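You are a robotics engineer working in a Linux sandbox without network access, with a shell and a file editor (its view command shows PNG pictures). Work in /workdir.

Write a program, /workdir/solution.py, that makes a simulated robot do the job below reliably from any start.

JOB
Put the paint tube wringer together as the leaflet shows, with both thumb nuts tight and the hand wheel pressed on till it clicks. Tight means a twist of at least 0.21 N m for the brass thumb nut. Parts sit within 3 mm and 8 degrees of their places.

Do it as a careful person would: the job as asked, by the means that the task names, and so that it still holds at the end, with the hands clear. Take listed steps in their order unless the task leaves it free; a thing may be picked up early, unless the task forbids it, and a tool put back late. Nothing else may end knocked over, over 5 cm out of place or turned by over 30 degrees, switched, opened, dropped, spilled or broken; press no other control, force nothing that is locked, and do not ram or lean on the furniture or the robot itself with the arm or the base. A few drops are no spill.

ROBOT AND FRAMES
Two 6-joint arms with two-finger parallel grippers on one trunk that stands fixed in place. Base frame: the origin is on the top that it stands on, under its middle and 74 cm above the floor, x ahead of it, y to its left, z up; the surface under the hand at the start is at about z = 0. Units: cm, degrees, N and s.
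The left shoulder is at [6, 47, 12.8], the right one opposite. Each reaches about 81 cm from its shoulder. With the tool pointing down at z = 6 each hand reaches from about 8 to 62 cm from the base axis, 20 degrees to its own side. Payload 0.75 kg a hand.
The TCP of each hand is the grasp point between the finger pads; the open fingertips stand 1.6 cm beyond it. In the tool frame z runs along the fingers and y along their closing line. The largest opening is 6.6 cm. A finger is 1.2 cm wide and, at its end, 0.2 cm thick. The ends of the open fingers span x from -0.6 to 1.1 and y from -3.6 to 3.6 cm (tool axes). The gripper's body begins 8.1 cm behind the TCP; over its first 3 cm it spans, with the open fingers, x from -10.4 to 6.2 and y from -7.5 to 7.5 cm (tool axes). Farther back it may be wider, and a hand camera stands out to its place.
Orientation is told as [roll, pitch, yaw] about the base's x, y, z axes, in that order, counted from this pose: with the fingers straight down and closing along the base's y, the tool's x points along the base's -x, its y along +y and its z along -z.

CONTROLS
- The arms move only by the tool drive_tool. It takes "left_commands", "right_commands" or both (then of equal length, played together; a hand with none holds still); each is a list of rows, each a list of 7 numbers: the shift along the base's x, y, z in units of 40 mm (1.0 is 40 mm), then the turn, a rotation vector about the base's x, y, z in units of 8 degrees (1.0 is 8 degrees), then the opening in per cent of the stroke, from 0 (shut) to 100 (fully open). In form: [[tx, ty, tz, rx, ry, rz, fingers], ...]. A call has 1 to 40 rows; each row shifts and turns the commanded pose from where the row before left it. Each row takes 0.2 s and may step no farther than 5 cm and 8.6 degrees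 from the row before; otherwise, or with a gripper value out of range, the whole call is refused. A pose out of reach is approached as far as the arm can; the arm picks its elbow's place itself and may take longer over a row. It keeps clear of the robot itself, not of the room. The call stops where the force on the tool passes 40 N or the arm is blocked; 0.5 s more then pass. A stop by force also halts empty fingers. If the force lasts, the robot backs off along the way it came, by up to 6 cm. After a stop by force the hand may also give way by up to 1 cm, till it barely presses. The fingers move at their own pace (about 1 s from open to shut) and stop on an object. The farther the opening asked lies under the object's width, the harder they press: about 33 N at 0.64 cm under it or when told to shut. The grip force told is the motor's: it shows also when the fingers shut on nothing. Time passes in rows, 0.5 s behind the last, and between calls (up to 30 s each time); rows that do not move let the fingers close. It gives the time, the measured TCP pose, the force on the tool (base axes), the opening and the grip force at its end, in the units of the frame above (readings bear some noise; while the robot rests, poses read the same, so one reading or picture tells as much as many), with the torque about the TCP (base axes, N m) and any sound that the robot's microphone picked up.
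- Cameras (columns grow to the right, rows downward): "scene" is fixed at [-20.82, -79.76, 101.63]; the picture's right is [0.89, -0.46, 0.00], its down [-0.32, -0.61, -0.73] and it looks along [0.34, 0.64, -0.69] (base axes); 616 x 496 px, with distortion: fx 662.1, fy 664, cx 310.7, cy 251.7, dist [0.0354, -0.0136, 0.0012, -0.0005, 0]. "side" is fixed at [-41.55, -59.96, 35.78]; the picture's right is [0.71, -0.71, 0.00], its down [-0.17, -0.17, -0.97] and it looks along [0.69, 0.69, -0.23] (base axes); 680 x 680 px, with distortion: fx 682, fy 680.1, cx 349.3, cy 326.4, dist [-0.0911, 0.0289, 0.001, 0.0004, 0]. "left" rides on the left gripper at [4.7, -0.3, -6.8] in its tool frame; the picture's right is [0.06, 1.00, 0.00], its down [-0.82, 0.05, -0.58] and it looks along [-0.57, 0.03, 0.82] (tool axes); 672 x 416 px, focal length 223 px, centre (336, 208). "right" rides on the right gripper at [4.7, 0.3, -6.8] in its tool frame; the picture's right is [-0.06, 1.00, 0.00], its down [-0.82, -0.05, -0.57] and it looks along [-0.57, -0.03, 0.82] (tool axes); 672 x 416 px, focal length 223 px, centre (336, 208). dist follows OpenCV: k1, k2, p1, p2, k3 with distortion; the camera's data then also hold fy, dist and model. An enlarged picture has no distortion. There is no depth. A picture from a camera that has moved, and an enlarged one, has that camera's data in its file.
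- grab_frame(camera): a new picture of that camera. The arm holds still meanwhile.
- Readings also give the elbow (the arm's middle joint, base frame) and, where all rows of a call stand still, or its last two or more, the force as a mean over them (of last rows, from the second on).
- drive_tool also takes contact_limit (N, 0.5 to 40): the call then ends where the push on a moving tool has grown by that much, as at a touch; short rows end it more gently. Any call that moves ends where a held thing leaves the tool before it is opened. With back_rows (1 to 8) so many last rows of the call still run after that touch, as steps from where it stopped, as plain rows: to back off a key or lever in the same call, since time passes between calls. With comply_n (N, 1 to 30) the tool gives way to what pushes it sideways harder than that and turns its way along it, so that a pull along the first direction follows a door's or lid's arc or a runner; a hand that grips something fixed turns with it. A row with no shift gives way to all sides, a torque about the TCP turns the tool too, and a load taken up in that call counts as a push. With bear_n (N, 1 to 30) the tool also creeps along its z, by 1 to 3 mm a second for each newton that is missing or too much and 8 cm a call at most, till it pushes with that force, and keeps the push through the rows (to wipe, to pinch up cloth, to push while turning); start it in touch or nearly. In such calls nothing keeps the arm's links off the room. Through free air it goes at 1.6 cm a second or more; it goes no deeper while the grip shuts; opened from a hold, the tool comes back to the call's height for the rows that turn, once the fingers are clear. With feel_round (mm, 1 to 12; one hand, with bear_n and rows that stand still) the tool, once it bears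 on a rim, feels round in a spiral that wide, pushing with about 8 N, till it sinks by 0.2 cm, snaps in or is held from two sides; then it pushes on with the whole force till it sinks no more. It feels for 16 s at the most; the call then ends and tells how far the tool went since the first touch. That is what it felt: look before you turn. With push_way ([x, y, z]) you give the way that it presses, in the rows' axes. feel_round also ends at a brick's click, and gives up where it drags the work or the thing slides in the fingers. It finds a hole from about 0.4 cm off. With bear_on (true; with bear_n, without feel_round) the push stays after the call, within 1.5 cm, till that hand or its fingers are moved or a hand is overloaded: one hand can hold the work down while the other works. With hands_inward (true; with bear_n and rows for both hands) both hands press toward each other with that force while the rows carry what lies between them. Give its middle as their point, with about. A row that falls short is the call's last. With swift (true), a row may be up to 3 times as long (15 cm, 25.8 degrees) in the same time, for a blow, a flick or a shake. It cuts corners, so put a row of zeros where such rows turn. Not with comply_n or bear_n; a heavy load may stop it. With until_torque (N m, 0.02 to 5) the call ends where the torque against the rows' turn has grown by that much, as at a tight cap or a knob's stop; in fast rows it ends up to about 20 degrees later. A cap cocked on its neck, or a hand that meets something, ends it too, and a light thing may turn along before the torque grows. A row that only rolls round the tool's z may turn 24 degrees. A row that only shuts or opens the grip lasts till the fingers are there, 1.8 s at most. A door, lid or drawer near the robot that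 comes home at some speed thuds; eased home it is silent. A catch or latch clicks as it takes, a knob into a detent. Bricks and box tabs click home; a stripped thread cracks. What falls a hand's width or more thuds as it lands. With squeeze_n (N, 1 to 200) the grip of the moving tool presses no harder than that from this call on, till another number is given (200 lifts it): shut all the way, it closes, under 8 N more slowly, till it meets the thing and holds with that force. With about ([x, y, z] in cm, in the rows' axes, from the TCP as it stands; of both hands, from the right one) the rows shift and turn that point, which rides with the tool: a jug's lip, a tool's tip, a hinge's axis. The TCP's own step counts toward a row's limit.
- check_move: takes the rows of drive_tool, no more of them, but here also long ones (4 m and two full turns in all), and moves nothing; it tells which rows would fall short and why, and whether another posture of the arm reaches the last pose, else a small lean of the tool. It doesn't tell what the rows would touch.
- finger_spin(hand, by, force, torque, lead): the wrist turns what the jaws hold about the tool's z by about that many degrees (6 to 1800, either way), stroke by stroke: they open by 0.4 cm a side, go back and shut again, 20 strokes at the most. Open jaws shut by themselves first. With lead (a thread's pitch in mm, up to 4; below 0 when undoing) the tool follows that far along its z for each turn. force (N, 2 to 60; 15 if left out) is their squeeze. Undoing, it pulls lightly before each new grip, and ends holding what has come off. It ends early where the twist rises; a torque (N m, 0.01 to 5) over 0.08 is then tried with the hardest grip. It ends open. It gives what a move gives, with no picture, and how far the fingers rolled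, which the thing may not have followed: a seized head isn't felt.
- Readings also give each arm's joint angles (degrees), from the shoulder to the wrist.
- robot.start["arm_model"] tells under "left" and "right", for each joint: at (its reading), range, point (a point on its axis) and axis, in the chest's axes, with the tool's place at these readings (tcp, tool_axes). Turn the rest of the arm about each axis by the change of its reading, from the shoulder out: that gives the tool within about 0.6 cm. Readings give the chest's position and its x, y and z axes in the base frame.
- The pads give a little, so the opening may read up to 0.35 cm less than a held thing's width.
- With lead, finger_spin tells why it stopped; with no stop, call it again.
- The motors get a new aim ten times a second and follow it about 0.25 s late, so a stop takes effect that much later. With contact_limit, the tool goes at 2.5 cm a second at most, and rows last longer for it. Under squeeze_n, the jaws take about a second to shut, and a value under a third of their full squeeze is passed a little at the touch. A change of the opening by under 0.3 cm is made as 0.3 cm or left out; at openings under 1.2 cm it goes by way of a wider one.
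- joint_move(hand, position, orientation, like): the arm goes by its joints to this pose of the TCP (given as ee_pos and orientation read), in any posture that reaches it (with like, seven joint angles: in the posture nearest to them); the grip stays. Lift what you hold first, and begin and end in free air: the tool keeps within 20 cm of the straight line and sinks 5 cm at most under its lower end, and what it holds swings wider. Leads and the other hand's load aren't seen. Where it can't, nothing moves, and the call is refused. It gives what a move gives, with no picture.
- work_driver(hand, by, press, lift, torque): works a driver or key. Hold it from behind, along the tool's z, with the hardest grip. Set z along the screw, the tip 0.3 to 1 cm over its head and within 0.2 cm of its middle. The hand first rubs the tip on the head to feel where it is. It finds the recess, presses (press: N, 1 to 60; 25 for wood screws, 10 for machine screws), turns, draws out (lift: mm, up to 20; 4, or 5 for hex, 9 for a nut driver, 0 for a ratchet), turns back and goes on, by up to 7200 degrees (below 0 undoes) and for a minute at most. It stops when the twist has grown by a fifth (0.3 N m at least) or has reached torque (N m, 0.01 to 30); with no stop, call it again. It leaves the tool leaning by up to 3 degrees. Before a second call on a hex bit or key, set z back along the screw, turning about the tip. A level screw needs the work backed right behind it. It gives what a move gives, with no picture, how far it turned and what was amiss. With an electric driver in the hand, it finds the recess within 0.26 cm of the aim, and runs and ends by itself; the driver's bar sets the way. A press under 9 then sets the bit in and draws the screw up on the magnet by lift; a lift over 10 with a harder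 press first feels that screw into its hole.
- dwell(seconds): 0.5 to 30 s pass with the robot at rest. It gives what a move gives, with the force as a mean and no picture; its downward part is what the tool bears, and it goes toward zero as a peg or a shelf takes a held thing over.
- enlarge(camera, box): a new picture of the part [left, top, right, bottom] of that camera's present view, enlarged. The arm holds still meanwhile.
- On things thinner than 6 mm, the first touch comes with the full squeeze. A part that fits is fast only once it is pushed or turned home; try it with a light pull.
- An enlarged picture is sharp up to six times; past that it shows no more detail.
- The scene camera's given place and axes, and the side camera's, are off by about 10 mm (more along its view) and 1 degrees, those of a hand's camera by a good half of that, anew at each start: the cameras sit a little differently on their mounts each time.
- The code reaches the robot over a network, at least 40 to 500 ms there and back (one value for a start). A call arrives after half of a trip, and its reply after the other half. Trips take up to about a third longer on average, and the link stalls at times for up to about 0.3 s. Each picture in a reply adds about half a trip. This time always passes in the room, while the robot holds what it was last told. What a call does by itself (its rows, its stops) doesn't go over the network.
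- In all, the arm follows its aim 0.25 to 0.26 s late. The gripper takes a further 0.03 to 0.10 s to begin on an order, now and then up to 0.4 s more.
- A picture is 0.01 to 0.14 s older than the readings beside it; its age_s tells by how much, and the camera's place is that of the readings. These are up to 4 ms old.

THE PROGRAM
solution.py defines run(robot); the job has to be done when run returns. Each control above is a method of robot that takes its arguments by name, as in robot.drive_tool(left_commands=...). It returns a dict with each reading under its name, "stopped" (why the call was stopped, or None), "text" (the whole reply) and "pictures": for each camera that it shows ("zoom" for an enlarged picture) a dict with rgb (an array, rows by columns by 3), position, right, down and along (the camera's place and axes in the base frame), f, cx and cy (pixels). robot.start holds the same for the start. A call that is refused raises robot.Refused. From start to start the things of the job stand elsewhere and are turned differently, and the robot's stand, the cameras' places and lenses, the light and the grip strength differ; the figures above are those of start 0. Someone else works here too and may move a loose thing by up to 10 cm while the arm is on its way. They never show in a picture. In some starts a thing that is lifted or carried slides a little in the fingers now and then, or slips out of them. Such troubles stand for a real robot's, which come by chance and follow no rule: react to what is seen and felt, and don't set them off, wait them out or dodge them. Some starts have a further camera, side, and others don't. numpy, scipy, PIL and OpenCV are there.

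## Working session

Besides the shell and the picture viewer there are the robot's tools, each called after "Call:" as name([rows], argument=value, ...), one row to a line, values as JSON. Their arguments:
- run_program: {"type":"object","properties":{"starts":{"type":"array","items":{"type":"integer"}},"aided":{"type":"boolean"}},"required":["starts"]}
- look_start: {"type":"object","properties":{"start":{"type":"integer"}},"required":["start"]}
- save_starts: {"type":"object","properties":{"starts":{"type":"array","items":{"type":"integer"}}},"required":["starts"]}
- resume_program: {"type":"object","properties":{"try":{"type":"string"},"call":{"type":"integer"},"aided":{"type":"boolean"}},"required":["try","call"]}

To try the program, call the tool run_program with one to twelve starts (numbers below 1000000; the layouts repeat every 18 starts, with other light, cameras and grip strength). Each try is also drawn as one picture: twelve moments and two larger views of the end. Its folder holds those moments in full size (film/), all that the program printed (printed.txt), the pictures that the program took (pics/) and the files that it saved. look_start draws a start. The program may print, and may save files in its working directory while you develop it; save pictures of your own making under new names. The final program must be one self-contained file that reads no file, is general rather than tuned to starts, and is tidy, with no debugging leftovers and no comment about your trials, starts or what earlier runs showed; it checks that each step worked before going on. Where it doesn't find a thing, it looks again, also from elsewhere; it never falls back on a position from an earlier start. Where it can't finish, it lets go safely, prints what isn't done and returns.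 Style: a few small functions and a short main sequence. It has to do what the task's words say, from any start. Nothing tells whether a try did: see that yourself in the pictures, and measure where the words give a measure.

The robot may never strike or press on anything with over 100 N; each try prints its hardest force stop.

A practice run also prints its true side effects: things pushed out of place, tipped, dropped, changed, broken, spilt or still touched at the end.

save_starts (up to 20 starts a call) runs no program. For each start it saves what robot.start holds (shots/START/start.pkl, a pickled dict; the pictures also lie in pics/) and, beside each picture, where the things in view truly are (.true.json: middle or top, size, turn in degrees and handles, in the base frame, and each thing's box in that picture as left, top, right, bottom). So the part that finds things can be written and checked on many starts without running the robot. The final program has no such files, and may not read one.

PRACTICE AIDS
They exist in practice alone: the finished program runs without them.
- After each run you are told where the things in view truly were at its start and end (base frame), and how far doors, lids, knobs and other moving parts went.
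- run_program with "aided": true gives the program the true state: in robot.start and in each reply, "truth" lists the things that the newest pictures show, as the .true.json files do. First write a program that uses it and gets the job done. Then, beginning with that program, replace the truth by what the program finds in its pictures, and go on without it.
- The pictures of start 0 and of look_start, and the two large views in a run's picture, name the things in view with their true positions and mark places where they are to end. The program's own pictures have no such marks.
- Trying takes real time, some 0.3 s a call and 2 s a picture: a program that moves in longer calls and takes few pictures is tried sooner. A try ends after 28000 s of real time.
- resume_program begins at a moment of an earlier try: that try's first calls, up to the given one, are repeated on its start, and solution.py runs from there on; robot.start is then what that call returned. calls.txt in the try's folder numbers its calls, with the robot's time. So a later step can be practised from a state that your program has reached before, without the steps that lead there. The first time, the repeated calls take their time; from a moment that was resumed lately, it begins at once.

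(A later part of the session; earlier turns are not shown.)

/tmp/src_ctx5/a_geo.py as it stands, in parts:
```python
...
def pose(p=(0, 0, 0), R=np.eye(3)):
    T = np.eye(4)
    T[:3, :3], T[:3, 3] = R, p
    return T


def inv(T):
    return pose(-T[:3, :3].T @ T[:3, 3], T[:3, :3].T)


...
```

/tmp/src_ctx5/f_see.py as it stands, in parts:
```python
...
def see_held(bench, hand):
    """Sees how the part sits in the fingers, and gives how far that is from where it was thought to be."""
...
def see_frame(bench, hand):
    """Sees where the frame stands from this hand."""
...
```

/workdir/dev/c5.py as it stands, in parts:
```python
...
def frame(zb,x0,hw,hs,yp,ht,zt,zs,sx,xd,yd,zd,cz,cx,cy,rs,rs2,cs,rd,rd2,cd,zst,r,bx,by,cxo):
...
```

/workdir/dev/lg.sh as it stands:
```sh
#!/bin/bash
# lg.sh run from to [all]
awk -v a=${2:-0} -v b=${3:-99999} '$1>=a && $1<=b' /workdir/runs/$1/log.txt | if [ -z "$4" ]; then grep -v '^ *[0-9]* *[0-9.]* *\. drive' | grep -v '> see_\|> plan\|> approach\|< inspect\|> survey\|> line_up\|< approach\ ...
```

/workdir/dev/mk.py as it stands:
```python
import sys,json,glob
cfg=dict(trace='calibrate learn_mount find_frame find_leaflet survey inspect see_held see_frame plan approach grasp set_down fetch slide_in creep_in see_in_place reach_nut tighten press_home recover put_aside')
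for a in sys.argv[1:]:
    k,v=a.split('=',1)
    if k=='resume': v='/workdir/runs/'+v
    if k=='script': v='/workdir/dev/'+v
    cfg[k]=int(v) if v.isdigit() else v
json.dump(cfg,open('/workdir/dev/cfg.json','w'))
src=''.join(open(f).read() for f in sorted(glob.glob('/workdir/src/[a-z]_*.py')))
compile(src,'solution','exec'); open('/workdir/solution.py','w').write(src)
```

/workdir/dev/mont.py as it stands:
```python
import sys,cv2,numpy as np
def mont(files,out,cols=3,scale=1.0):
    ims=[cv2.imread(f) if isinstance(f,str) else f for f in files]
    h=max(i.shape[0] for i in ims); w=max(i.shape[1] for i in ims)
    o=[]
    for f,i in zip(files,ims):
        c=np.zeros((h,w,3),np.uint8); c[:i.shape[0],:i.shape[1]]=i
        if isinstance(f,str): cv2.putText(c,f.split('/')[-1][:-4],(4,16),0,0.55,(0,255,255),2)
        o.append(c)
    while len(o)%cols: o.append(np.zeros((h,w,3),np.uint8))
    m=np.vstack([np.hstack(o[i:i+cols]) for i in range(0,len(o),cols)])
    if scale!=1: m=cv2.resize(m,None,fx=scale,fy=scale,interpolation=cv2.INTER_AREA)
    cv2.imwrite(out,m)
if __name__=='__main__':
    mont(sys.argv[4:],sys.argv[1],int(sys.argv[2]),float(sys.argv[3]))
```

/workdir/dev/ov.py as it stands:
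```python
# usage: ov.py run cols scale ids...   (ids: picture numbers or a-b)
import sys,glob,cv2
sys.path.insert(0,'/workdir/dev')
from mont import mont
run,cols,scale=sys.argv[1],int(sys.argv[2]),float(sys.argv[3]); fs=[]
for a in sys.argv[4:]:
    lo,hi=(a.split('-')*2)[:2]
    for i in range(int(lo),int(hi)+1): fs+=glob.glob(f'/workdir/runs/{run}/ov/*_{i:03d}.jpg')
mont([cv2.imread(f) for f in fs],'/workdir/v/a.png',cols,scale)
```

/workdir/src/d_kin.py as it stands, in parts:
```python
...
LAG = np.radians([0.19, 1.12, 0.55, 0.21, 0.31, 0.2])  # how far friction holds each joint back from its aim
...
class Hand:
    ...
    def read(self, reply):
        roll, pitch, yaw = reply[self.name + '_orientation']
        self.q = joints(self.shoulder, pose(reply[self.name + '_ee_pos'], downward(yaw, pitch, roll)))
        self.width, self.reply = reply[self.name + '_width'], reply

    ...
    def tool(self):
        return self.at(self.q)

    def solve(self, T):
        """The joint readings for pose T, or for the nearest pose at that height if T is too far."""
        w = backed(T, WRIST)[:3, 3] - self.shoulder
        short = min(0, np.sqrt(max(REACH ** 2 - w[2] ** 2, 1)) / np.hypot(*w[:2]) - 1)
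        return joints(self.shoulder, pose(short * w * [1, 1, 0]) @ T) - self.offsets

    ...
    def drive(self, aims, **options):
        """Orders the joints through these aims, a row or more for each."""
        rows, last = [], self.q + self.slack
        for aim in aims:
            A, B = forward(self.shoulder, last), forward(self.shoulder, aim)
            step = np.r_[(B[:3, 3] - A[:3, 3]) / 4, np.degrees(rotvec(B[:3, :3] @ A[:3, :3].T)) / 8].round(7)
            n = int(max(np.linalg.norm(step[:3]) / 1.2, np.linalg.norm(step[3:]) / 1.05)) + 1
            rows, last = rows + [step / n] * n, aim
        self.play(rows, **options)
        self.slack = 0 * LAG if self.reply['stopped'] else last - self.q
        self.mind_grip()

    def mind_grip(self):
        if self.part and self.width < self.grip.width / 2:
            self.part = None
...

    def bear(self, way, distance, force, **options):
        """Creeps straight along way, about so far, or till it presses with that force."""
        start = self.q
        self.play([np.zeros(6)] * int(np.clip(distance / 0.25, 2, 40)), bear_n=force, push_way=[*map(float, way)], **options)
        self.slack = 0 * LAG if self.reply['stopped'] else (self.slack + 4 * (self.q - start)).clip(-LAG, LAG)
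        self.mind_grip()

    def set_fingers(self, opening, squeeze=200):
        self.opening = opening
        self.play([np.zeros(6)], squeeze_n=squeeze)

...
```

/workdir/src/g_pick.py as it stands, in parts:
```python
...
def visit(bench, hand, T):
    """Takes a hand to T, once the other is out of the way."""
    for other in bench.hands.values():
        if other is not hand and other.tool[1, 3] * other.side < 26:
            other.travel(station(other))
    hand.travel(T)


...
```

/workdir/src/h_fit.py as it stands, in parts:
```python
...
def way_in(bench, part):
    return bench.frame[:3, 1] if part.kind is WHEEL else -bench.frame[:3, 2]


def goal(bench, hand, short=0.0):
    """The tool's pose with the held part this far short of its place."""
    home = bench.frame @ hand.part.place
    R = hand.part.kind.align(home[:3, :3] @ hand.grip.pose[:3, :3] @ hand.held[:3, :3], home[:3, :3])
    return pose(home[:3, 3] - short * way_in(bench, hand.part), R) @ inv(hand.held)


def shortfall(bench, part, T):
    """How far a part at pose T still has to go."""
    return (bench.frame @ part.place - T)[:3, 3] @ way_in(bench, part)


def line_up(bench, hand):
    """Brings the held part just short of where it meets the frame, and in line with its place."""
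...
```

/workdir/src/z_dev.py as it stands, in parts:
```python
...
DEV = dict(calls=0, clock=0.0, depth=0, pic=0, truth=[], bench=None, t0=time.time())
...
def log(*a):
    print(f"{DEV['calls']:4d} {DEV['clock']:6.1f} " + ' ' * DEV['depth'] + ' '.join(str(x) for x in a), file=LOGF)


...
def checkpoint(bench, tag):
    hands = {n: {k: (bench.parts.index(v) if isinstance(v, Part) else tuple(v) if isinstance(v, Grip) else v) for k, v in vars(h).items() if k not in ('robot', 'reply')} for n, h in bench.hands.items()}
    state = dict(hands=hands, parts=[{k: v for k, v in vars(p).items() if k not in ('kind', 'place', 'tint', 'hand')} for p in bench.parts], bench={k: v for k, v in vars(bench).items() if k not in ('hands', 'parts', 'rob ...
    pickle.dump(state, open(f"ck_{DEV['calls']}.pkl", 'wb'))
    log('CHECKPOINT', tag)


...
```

View /workdir/runs/033_start2/film.png

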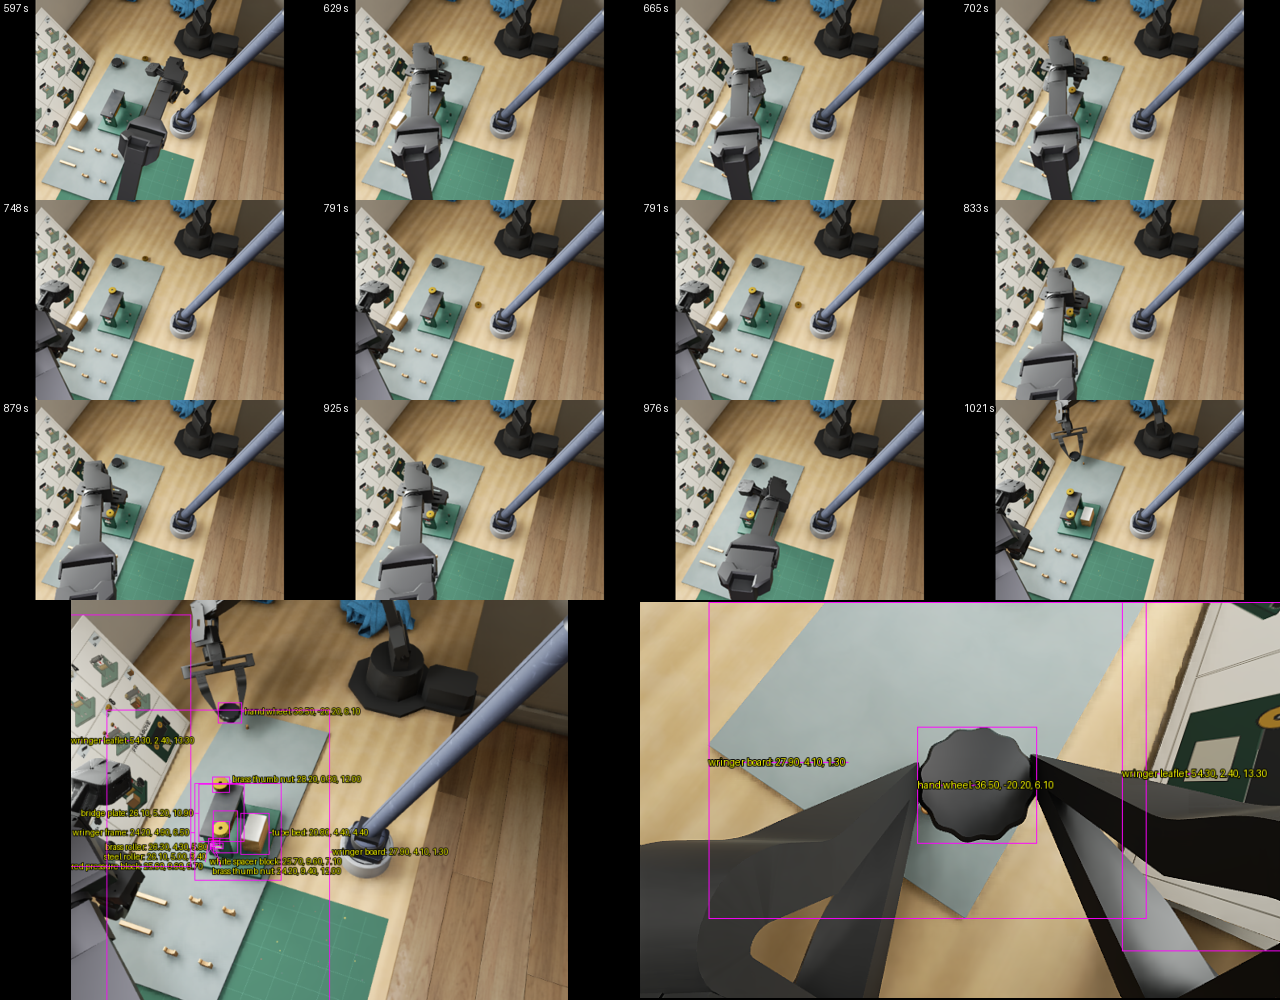

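```bash
cd /workdir && cat > dev/e2.py <<'EOF'
hand=bench.hands['right']; part=bench.parts[10]; kind=part.kind
def rep(tag):
    P=inv(bench.frame@part.place)@hand.tool@hand.held
    log(tag,'short',round(shortfall(bench,part,hand.tool@hand.held),2),'w',hand.width,[(t['centre'],t.get('yaw'),t.get('tilt')) for t in DEV['truth'] if 'wheel' in t['name'] or 'frame' in t['name'] or 'brass roller' in t['name']], [k for k in hand.reply if not k.startswith(('left','right','chest'))])
visit(bench, hand, goal(bench, hand, kind.entry + 4)); rep('visit')
line_up(bench,hand); rep('lined')
checkpoint(bench,'lined')
way=way_in(bench,part)
for f in (2,3,5,8,12):
    hand.bear(way,2,f); see_held(bench,hand); see_frame(bench,hand); rep(f'bear {f}')
EOF
python3 dev/mk.py resume=033_start2/ck_493.pkl script=e2.py
```

```text
(no output)
```

Call:
resume_program(try="033_start2", call=493, aided=true)

```text
start 2: the program ran to its end; ended at 1053 s after 25 calls; force stops 0; side effects: wringer wheel is still touched; picture: runs/034_start2/film.png
truly, at the start (base frame, cm): brass roller middle [20.0, 23.2, 2.4], turned -56.0 degrees; steel roller middle [26.5, 24.0, 2.4], turned -58.0 degrees; white spacer block middle [28.2, -10.9, 1.3], turned 5.0 degrees; red pressure block middle [22.3, -33.0, 0.7], turned -173.0 degrees; white spacer block middle [24.3, 15.7, 1.3], turned 107.0 degrees; red pressure block middle [7.2, -23.2, 0.7], turned -146.0 degrees; bridge plate middle [34.5, 24.0, 1.8], turned -90.0 degrees; tube bed middle [37.8, 11.4, 3.0], turned -95.0 degrees; brass thumb nut middle [6.7, -7.9, 0.7], turned -59.0 degrees; brass thumb nut middle [25.7, -28.0, 0.8], turned -71.0 degrees; hand wheel middle [36.2, -20.3, 2.1], turned -85.0 degrees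; wringer frame middle [24.0, 4.0, 6.5], turned -90.0 degrees; wringer board middle [28.0, 4.0, 1.3], turned -90.0 degrees; wringer leaflet middle [54.3, 2.4, 13.3], turned -84.0 degrees; saucer leaflet middle [57.9, 51.5, 13.3], turned -90.0 degrees
truly, at the end (base frame, cm): brass roller middle [26.3, 4.4, 5.8], turned 6.0 degrees; steel roller middle [26.1, 5.1, 8.4], turned 7.0 degrees; white spacer block middle [25.7, 9.7, 7.1], turned 96.0 degrees; red pressure block middle [25.6, 9.6, 9.7], turned -84.0 degrees; white spacer block middle [26.7, 0.6, 7.1], turned -83.0 degrees; red pressure block middle [26.7, 0.6, 9.7], turned 97.0 degrees; bridge plate middle [26.1, 5.2, 10.9], turned -84.0 degrees; tube bed middle [20.8, 4.5, 4.4], turned -84.0 degrees; brass thumb nut middle [28.2, 0.8, 12.0], turned 174.0 degrees; brass thumb nut middle [24.2, 9.5, 12.0], turned -45.0 degrees; hand wheel middle [27.2, -3.5, 6.4], turned 7.0 degrees; wringer frame middle [24.2, 4.9, 6.5], turned -84.0 degrees; wringer board middle [27.9, 4.1, 1.3], turned -90.0 degrees; wringer leaflet middle [54.3, 2.4, 13.3], turned -84.0 degrees; saucer leaflet middle [57.9, 51.5, 13.3], turned -90.0 degrees
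```

```bash
cd /workdir && dev/lg.sh 034_start2 0 999 | cut -c1-260; ls runs/034_start2/ov; python3 dev/ov.py 034_start2 3 0.62 1 2 3 4 7 8
```

```text
 494 1028.7 visit short 5.96 w 4.64 [([26.3, 4.3, 5.8], 6.0, 90), ([27.2, -7.9, 5.6], 10.0, 88), ([24.2, 4.9, 6.5], -84.0, 0)] ['stopped', 'text', 'clock', 'truth', 'pictures']
 496 1030.2 see WHEEL 0.84 [27.59 -5.8 5.89] rot [88.5 15.1 -6.1] true [27.3, -6.1, 5.9] yaw 7.0 tilt 89 #1
 496 1030.2 < see_held 0.01 cpu 0.2
 497 1030.2 see BRIDGED 0.65 [24.38 5.38 0.05] rot [-0.3 0.1 5.7] #2
 499 1032.6 see WHEEL 0.82 [27.15 -3.74 5.7 ] rot [88.4 15.4 -6.1] true [26.9, -4.0, 5.7] yaw 7.0 tilt 89 #3
 499 1032.6 < see_held 0.01 cpu 0.2
 500 1032.6 see BRIDGED 0.59 [24.3 5.25 0.07] rot [0.2 0.6 6.5] #4
 503 1037.2 nudge [0.18 0.02 0.13] -> [0.05 0.01 0.04] 3 calls
 503 1037.2 lined short 2.85 w 4.64 [([26.3, 4.3, 5.8], 6.0, 90), ([27.1, -4.7, 5.8], 7.0, 89), ([24.2, 4.9, 6.5], -84.0, 0)] ['stopped', 'text', 'clock', 'truth', 'pictures']
 503 1037.2 CHECKPOINT lined
 504 1039.5 bear 2 [ 0.26 -2.84 -0.04] [-0.3 -0. -0.7] -> [ 0.2 -2.48 0.29] [-0. 0. -0.9] F [-2.08, -2.93, -2.03] 
 505 1039.5 see WHEEL 0.85 [27.3 -4.08 6.13] rot [88.7 17.4 -8.6] true [27.1, -4.3, 6.1] yaw 6.0 tilt 89 #5
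 505 1039.5 < see_held 0.00 cpu 0.2
 506 1039.5 see BRIDGED 0.65 [24.32 5.37 0.14] rot [1.1 0.5 6.4] #6
 506 1039.5 bear 2 short 2.5 w 4.64 [([26.3, 4.3, 5.8], 6.0, 90), ([27.1, -4.3, 6.1], 6.0, 89), ([24.2, 4.9, 6.5], -84.0, 0)] ['stopped', 'text', 'clock', 'truth', 'pictures']
 507 1042.6 bear 3 [ 0.19 -2.5 0.34] [-0.9 -0.1 -0.8] -> [ 0.18 -1.72 0.69] [-0.8 -0.1 -0.5] F [-4.95, -8.9, 1.0] 
 508 1042.6 see WHEEL 0.83 [27.28 -3.3 6.47] rot [88.7 17.1 -8. ] true [27.1, -3.6, 6.5] yaw 6.0 tilt 90 #7
 508 1042.6 < see_held 0.00 cpu 0.2
 509 1042.6 see BRIDGED 0.68 [24.33 5.49 0.2 ] rot [1.7 0.6 6.1] #8
 509 1042.6 bear 3 short 1.76 w 4.61 [([26.3, 4.3, 5.8], 6.0, 90), ([27.1, -3.6, 6.5], 6.0, 90), ([24.2, 4.9, 6.5], -84.0, 0)] ['stopped', 'text', 'clock', 'truth', 'pictures']
 510 1045.8 bear 5 [ 0.21 -1.77 0.71] [-1.5 -0.1 -0.2] -> [ 0.26 -1.75 0.69] [-1.6 -0.2 -0.2] F [-5.17, -13.45, 3.62] 
 511 1045.8 see WHEEL 0.84 [27.33 -3.28 6.45] rot [88.6 17.1 -7.9] true [27.1, -3.6, 6.4] yaw 6.0 tilt 89 #9
 511 1045.8 < see_held 0.00 cpu 0.2
 512 1045.8 see BRIDGED 0.69 [24.36 5.54 0.22] rot [2.1 0.5 6. ] #10
 512 1045.8 bear 5 short 1.74 w 4.61 [([26.3, 4.3, 5.8], 6.0, 90), ([27.1, -3.6, 6.4], 6.0, 89), ([24.2, 4.9, 6.5], -84.0, 0)] ['stopped', 'text', 'clock', 'truth', 'pictures']
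 513 1048.8 bear 8 [ 0.23 -1.76 0.71] [-2. -0.2 -0.1] -> [ 0.24 -1.73 0.73] [-2. -0.2 -0. ] F [-5.16, -15.56, 4.46] 
 514 1048.8 see WHEEL 0.83 [27.35 -3.25 6.47] rot [88.6 17. -7.9] true [27.1, -3.5, 6.4] yaw 6.0 tilt 89 #11
 514 1048.8 < see_held 0.01 cpu 0.2
 515 1048.8 see BRIDGED 0.70 [24.35 5.58 0.27] rot [2.3 0.5 6.1] #12
 515 1048.8 bear 8 short 1.74 w 4.61 [([26.3, 4.4, 5.8], 6.0, 90), ([27.1, -3.5, 6.4], 6.0, 89), ([24.2, 4.9, 6.5], -84.0, 0)] ['stopped', 'text', 'clock', 'truth', 'pictures']
 516 1052.1 bear 12 [ 0.25 -1.75 0.7 ] [-2.2 -0.2 -0.3] -> [ 0.29 -1.73 0.65] [-2.4 -0.2 -0.2] F [-6.61, -19.44, 5.08] 
 517 1052.1 see WHEEL 0.83 [27.4 -3.22 6.41] rot [88.4 17. -7.7] true [27.2, -3.5, 6.4] yaw 7.0 tilt 89 #13
 517 1052.1 < see_held 0.00 cpu 0.1
 518 1052.1 see BRIDGED 0.70 [24.39 5.61 0.26] rot [2.3 0.4 5.8] #14
 518 1052.1 bear 12 short 1.73 w 4.61 [([26.3, 4.4, 5.8], 6.0, 90), ([27.2, -3.5, 6.4], 7.0, 89), ([24.2, 4.9, 6.5], -84.0, 0)] ['stopped', 'text', 'clock', 'truth', 'pictures']
 518 1052.1 END real 612
0496_001.jpg
0497_002.jpg
0499_003.jpg
0500_004.jpg
0505_005.jpg
0506_006.jpg
0508_007.jpg
0509_008.jpg
0511_009.jpg
0512_010.jpg
0514_011.jpg
0515_012.jpg
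0517_013.jpg
0518_014.jpg
```

View /workdir/v/a.png

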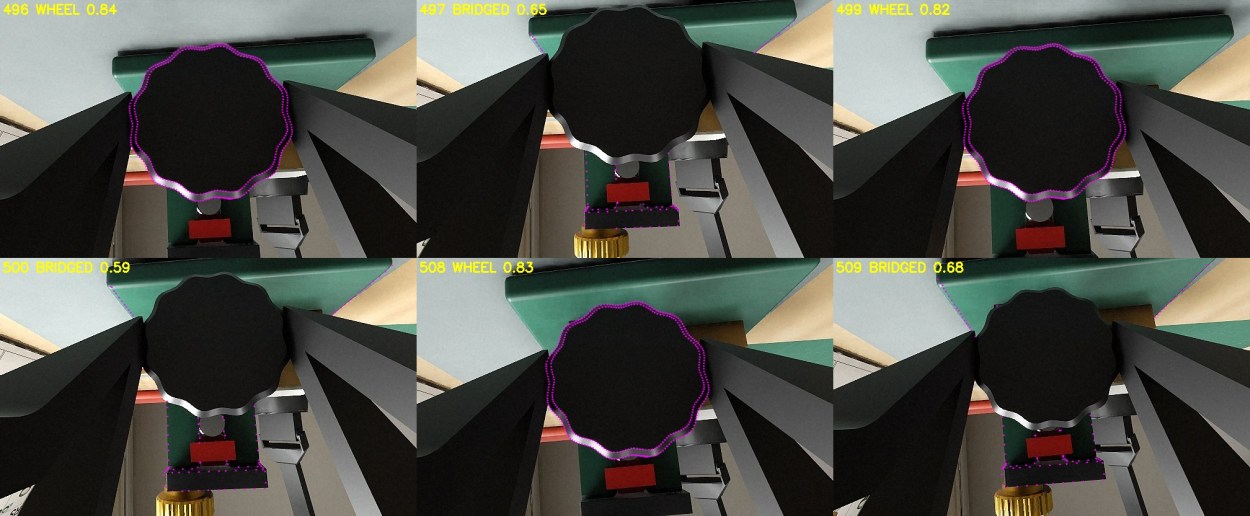

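```bash
cd /workdir && python3 - <<'EOF'
def sub(f, a, b, n=1):
    s=open(f).read(); assert a in s, (f,a); open(f,'w').write(s.replace(a,b,n))
s=open('src/d_kin.py').read()
i,j=s.index('    def bear('),s.index('    def set_fingers')
s=s[:i]+'''    def bear(self, way, distance, force, **options):
        """Creeps straight along way, about so far, or till it presses with that force."""
        lead = (4 * (self.solve(pose(0.5 * way) @ self.tool) - self.q)).clip(-LAG, LAG) if distance else self.slack
        self.drive([self.q + lead] * int(np.clip(distance / 0.22, 2, 40)), bear_n=force, push_way=[*map(float, way)], **options)
        self.slack = 0 * LAG if self.reply['stopped'] else lead

'''+s[j:]
s=s.replace('''        self.mind_grip()

    def mind_grip(self):
''','')
open('src/d_kin.py','w').write(s)
EOF
sed -n '/def drive/,/def move/p' src/d_kin.py
cat > dev/e2.py <<'EOF'
hand=bench.hands['right']; part=bench.parts[10]; kind=part.kind
def rep(tag):
    log(tag,'short',round(shortfall(bench,part,hand.tool@hand.held),2),'w',hand.width,[(t['centre'],t.get('yaw'),t.get('tilt')) for t in DEV['truth'] if 'wheel' in t['name'] or 'frame' in t['name'] or 'brass roller' in t['name']], {k:v for k,v in hand.reply.items() if not k.startswith(('left','right','chest','stopped','text','clock','truth','pictures'))})
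visit(bench, hand, goal(bench, hand, kind.entry + 4)); rep('visit')
line_up(bench,hand); rep('lined')
way=way_in(bench,part)
hand.bear(way,3,5); rep('bear')
if shortfall(bench,part,hand.tool@hand.held)>1.4:
    hand.bear(way,0,9,feel_round=4); rep('felt')
for f in (8,12,16,20,25,30):
    hand.bear(way,2,f); see_held(bench,hand); see_frame(bench,hand); rep(f'bear {f}')
    if 'click' in hand.reply['text']: log(hand.reply['text'][:1500]); break
EOF
python3 dev/mk.py resume=033_start2/ck_493.pkl script=e2.py
```

```text
    def drive(self, aims, **options):
        """Orders the joints through these aims, a row or more for each."""
        rows, last = [], self.q + self.slack
        for aim in aims:
            A, B = forward(self.shoulder, last), forward(self.shoulder, aim)
            step = np.r_[(B[:3, 3] - A[:3, 3]) / 4, np.degrees(rotvec(B[:3, :3] @ A[:3, :3].T)) / 8].round(7)
            n = int(max(np.linalg.norm(step[:3]) / 1.2, np.linalg.norm(step[3:]) / 1.05)) + 1
            rows, last = rows + [step / n] * n, aim
        self.play(rows, **options)
        self.slack = 0 * LAG if self.reply['stopped'] else last - self.q
        if self.part and self.width < self.grip.width / 2:
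            self.part = None
            raise Mishap('it left the fingers')

    def move(self, *poses, pace=3.5, free=True):
```

Call:
resume_program(try="033_start2", call=493, aided=true)

```text
start 2: the program ran to its end; ended at 1065 s after 33 calls; force stops 0; side effects: wringer wheel is still touched; picture: runs/035_start2/film.png
truly, at the start (base frame, cm): brass roller middle [20.0, 23.2, 2.4], turned -56.0 degrees; steel roller middle [26.5, 24.0, 2.4], turned -58.0 degrees; white spacer block middle [28.2, -10.9, 1.3], turned 5.0 degrees; red pressure block middle [22.3, -33.0, 0.7], turned -173.0 degrees; white spacer block middle [24.3, 15.7, 1.3], turned 107.0 degrees; red pressure block middle [7.2, -23.2, 0.7], turned -146.0 degrees; bridge plate middle [34.5, 24.0, 1.8], turned -90.0 degrees; tube bed middle [37.8, 11.4, 3.0], turned -95.0 degrees; brass thumb nut middle [6.7, -7.9, 0.7], turned -59.0 degrees; brass thumb nut middle [25.7, -28.0, 0.8], turned -71.0 degrees; hand wheel middle [36.2, -20.3, 2.1], turned -85.0 degrees; wringer frame middle [24.0, 4.0, 6.5], turned -90.0 degrees; wringer board middle [28.0, 4.0, 1.3], turned -90.0 degrees; wringer leaflet middle [54.3, 2.4, 13.3], turned -84.0 degrees; saucer leaflet middle [57.9, 51.5, 13.3], turned -90.0 degrees
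truly, at the end (base frame, cm): brass roller middle [26.6, 6.9, 5.8], turned 7.0 degrees; steel roller middle [26.4, 7.6, 8.4], turned -173.0 degrees; white spacer block middle [25.9, 12.2, 7.1], turned 98.0 degrees; red pressure block middle [25.9, 12.1, 9.7], turned -82.0 degrees; red pressure block middle [27.1, 3.2, 9.7], turned 98.0 degrees; bridge plate middle [26.4, 7.8, 10.9], turned -82.0 degrees; tube bed middle [21.1, 6.9, 4.4], turned -82.0 degrees; brass thumb nut middle [28.6, 3.4, 12.0], turned 175.0 degrees; brass thumb nut middle [24.4, 12.0, 12.0], turned -44.0 degrees; hand wheel middle [27.4, 0.5, 5.8], turned 7.0 degrees; wringer board middle [28.0, 4.2, 1.3], turned -90.0 degrees; wringer frame middle [24.5, 7.4, 6.5], turned -82.0 degrees; wringer leaflet middle [54.3, 2.4, 13.3], turned -84.0 degrees; saucer leaflet middle [57.9, 51.5, 13.3], turned -90.0 degrees
```

```bash
cd /workdir && dev/lg.sh 035_start2 0 999 | grep -v 'see WHEEL\|see_held' | cut -c1-260; grep -i -n 'click\|sound' runs/035_start2/log.txt | cut -c1-400
```

```text
 494 1028.7 visit short 5.97 w 4.64 [([26.3, 4.3, 5.8], 6.0, 90), ([27.2, -7.9, 5.6], 10.0, 88), ([24.2, 4.9, 6.5], -84.0, 0)] {}
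 497 1030.2 see BRIDGED 0.63 [24.28 5.45 0.09] rot [-0.2 0.2 6.4] #2
 500 1032.5 see BRIDGED 0.62 [24.25 5.42 0.1 ] rot [0. 0.2 6.9] #4
 507 1042.2 nudge [0.08 0.01 0.2 ] -> [-0.03 -0. -0.07] 7 calls
 507 1042.2 lined short 3.0 w 4.64 [([26.3, 4.3, 5.8], 6.0, 90), ([27.2, -4.7, 5.9], 7.0, 90), ([24.2, 4.9, 6.5], -84.0, 0)] {}
 508 1045.4 bear 5 [ 0.38 -2.97 0.06] [ 0.4 0. -0.3] -> [ 0.18 -0.5 -0.13] [ 0.1 0. -0.2] F [-4.95, -8.31, 1.31] 
 508 1045.4 bear short 0.52 w 4.61 [([26.3, 4.3, 5.8], 6.0, 90), ([27.0, -2.2, 5.8], 7.0, 90), ([24.2, 4.9, 6.5], -84.0, 0)] {}
 509 1047.9 bear 8 [ 0.18 -0.5 -0.13] [ 0.1 0. -0.2] -> [ 0.21 -0.48 -0.14] [ 0.1 0. -0. ] F [-7.25, -16.83, 4.22] 
 511 1047.9 see BRIDGED 0.61 [24.31 5.52 0.1 ] rot [0.6 0.3 6.1] #6
 511 1047.9 bear 8 short 0.51 w 4.61 [([26.3, 4.3, 5.8], 6.0, 90), ([27.1, -2.2, 5.8], 7.0, 90), ([24.2, 4.9, 6.5], -84.0, 0)] {}
 512 1051.2 bear 12 [ 0.24 -0.49 -0.05] [-0.1 -0. 0.8] -> [ 0.26 -0.46 -0.07] [-0.2 -0. 0.8] F [-7.85, -20.09, 5.67] 
 514 1051.2 see BRIDGED 0.66 [24.34 5.52 0.14] rot [1.7 0.5 6.3] #8
 514 1051.2 bear 12 short 0.38 w 4.61 [([26.3, 4.4, 5.8], 6.0, 90), ([27.1, -2.2, 5.8], 7.0, 90), ([24.2, 4.9, 6.5], -84.0, 0)] {}
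 515 1054.5 bear 16 [ 0.18 -0.36 0.03] [-1. -0.1 0.6] -> [ 0.18 -0.36 0.05] [-1.1 -0.1 0.7] F [-9.95, -25.13, 7.03] 
 517 1054.5 see BRIDGED 0.65 [24.35 5.56 0.19] rot [2. 0.5 6.1] #10
 517 1054.5 bear 16 short 0.39 w 4.61 [([26.3, 4.4, 5.8], 7.0, 90), ([27.1, -2.1, 5.8], 6.0, 90), ([24.2, 4.9, 6.5], -84.0, 0)] {}
 518 1057.8 bear 20 [ 0.18 -0.37 0.04] [-1.2 -0.2 0.9] -> [ 0.26 -0.17 0.06] [-1.3 -0.2 1.1] F [-10.18, -28.62, 8.12] 
 520 1057.8 see BRIDGED 0.65 [24.43 5.66 0.19] rot [1.9 0.6 6.4] #12
 520 1057.8 bear 20 short 0.31 w 4.61 [([26.4, 4.5, 5.8], 7.0, 90), ([27.1, -1.9, 5.8], 7.0, 90), ([24.2, 5.0, 6.5], -83.0, 0)] {'heard': 'snap'}
 521 1061.1 bear 25 [ 0.15 -0.29 0.06] [-1.2 -0.2 0.8] -> [0.31 0.24 0.05] [-1.3 -0.2 1.3] F [-9.4, -31.98, 9.08] 
 523 1061.1 see BRIDGED 0.62 [24.55 6.17 0.15] rot [1.4 0.6 6.5] #14
 523 1061.1 bear 25 short 0.35 w 4.61 [([26.5, 5.0, 5.8], 7.0, 90), ([27.3, -1.4, 5.8], 7.0, 90), ([24.3, 5.5, 6.5], -83.0, 0)] {}
 524 1064.4 bear 30 [ 0.17 -0.33 0.02] [-0.7 -0.1 1.3] -> [0.24 1.58 0.02] [-0.6 -0.1 0.8] F [-6.91, -31.37, 8.81] 
 526 1064.4 see BRIDGED 0.41 [24.58 6.8 0.56] rot [1. 0.7 8.1] #16
 526 1064.4 see BRIDGED 0.57 [24.7 8.13 0.14] rot [1.1 0.3 6.3] #17
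 526 1064.4 bear 30 short 0.43 w 4.61 [([26.6, 6.9, 5.8], 7.0, 90), ([27.4, 0.5, 5.8], 7.0, 90), ([24.5, 7.4, 6.5], -82.0, 0)] {}
 526 1064.4 END real 155
```

```bash
cd /workdir && dev/lg.sh 035_start2 500 530 all | grep drive | cut -c1-260; grep -h "heard" runs/0*/log.txt | head; grep -rl "thud\|heard" runs/*/calls.txt | head -3; tail -12 runs/035_start2/calls.txt | cut -c1-250
```

```text
 501 1034.6 . drive_ r 3 [27.43 -6.01 6.55] w 4.64 F [ 3.8 3.8 -2. ] tq [0.01, 0.13, 0.19] 
 502 1035.9 . drive_ r 3 [27.52 -6.46 6.66] w 4.64 F [ 2.7 1.4 -2.9] tq [0.08, 0.24, 0.14] 
 503 1037.1 . drive_ r 3 [27.45 -6.47 6.68] w 4.64 F [ 1.3 3.2 -2.8] tq [0.01, -0.12, -0.25] 
 504 1038.4 . drive_ r 3 [27.4 -6.45 6.73] w 4.64 F [ 1.5 3.3 -1.9] tq [-0.06, -0.24, -0.24] 
 505 1039.7 . drive_ r 3 [27.26 -6.32 6.63] w 4.64 F [-1.3 2. -3.8] tq [0.0, -0.16, -0.23] 
 506 1040.9 . drive_ r 3 [27.26 -6.32 6.65] w 4.64 F [ 3.3 2.3 -2. ] tq [-0.03, -0.02, 0.05] 
 507 1042.2 . drive_ r 3 [27.37 -6.23 6.7 ] w 4.64 F [ 4.3 3.3 -0.9] tq [-0.03, 0.12, 0.23] 
 508 1045.4 . drive_ r 13 {'bear_n': 5, 'push_way': [-0.12039710012744699, 0.9927256909814957, 0.0004906589516861804]} [27.19 -3.77 6.52] w 4.61 F [ -6.3 -16.3 3.1] tq [0.12, 0.22, 0.09] 
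 509 1047.9 . drive_ r 9 {'bear_n': 8, 'push_way': [-0.12039710012744699, 0.9927256909814957, 0.0004906589516861804]} [27.22 -3.75 6.51] w 4.61 F [ -6.8 -16.5 5.1] tq [0.06, 0.03, -0.09] 
 512 1051.2 . drive_ r 9 {'bear_n': 12, 'push_way': [-0.12039710012744699, 0.9927256909814957, 0.0004906589516861804]} [27.24 -3.72 6.5 ] w 4.61 F [ -9.3 -21.9 6.5] tq [0.03, 0.01, -0.04] 
 515 1054.5 . drive_ r 9 {'bear_n': 16, 'push_way': [-0.12039710012744699, 0.9927256909814957, 0.0004906589516861804]} [27.24 -3.72 6.52] w 4.61 F [-10.1 -24.9 7.7] tq [0.07, 0.03, -0.03] 
 518 1057.8 . drive_ r 9 {'bear_n': 20, 'push_way': [-0.12039710012744699, 0.9927256909814957, 0.0004906589516861804]} [27.32 -3.52 6.54] w 4.61 F [-11.4 -32.7 9.8] tq [0.03, 0.12, 0.17] heard: snap
 521 1061.1 . drive_ r 9 {'bear_n': 25, 'push_way': [-0.12039710012744699, 0.9927256909814957, 0.0004906589516861804]} [27.49 -2.99 6.53] w 4.61 F [ -7.9 -34.3 9.6] tq [0.04, 0.31, 0.68] 
 524 1064.4 . drive_ r 9 {'bear_n': 30, 'push_way': [-0.12039710012744699, 0.9927256909814957, 0.0004906589516861804]} [27.56 -1.09 6.52] w 4.61 F [ -7.4 -31.7 9. ] tq [0.03, 0.23, 0.59] 
 518 1057.8 . drive_ r 9 {'bear_n': 20, 'push_way': [-0.12039710012744699, 0.9927256909814957, 0.0004906589516861804]} [27.32 -3.52  6.54] w 4.61 F [-11.4 -32.7   9.8] tq [0.03, 0.12, 0.17]  heard: snap
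 520 1057.8 bear 20 short 0.31 w 4.61 [([26.4, 4.5, 5.8], 7.0, 90), ([27.1, -1.9, 5.8], 7.0, 90), ([24.2, 5.0, 6.5], -83.0, 0)] {'heard': 'snap'}
515 1054.5 s drive_tool
516 1054.7 s enlarge
517 1055.1 s enlarge
518 1057.8 s drive_tool
519 1058.0 s enlarge
520 1058.4 s enlarge
521 1061.1 s drive_tool
522 1061.3 s enlarge
523 1061.7 s enlarge
524 1064.4 s drive_tool
525 1064.5 s enlarge
526 1064.9 s enlarge
```

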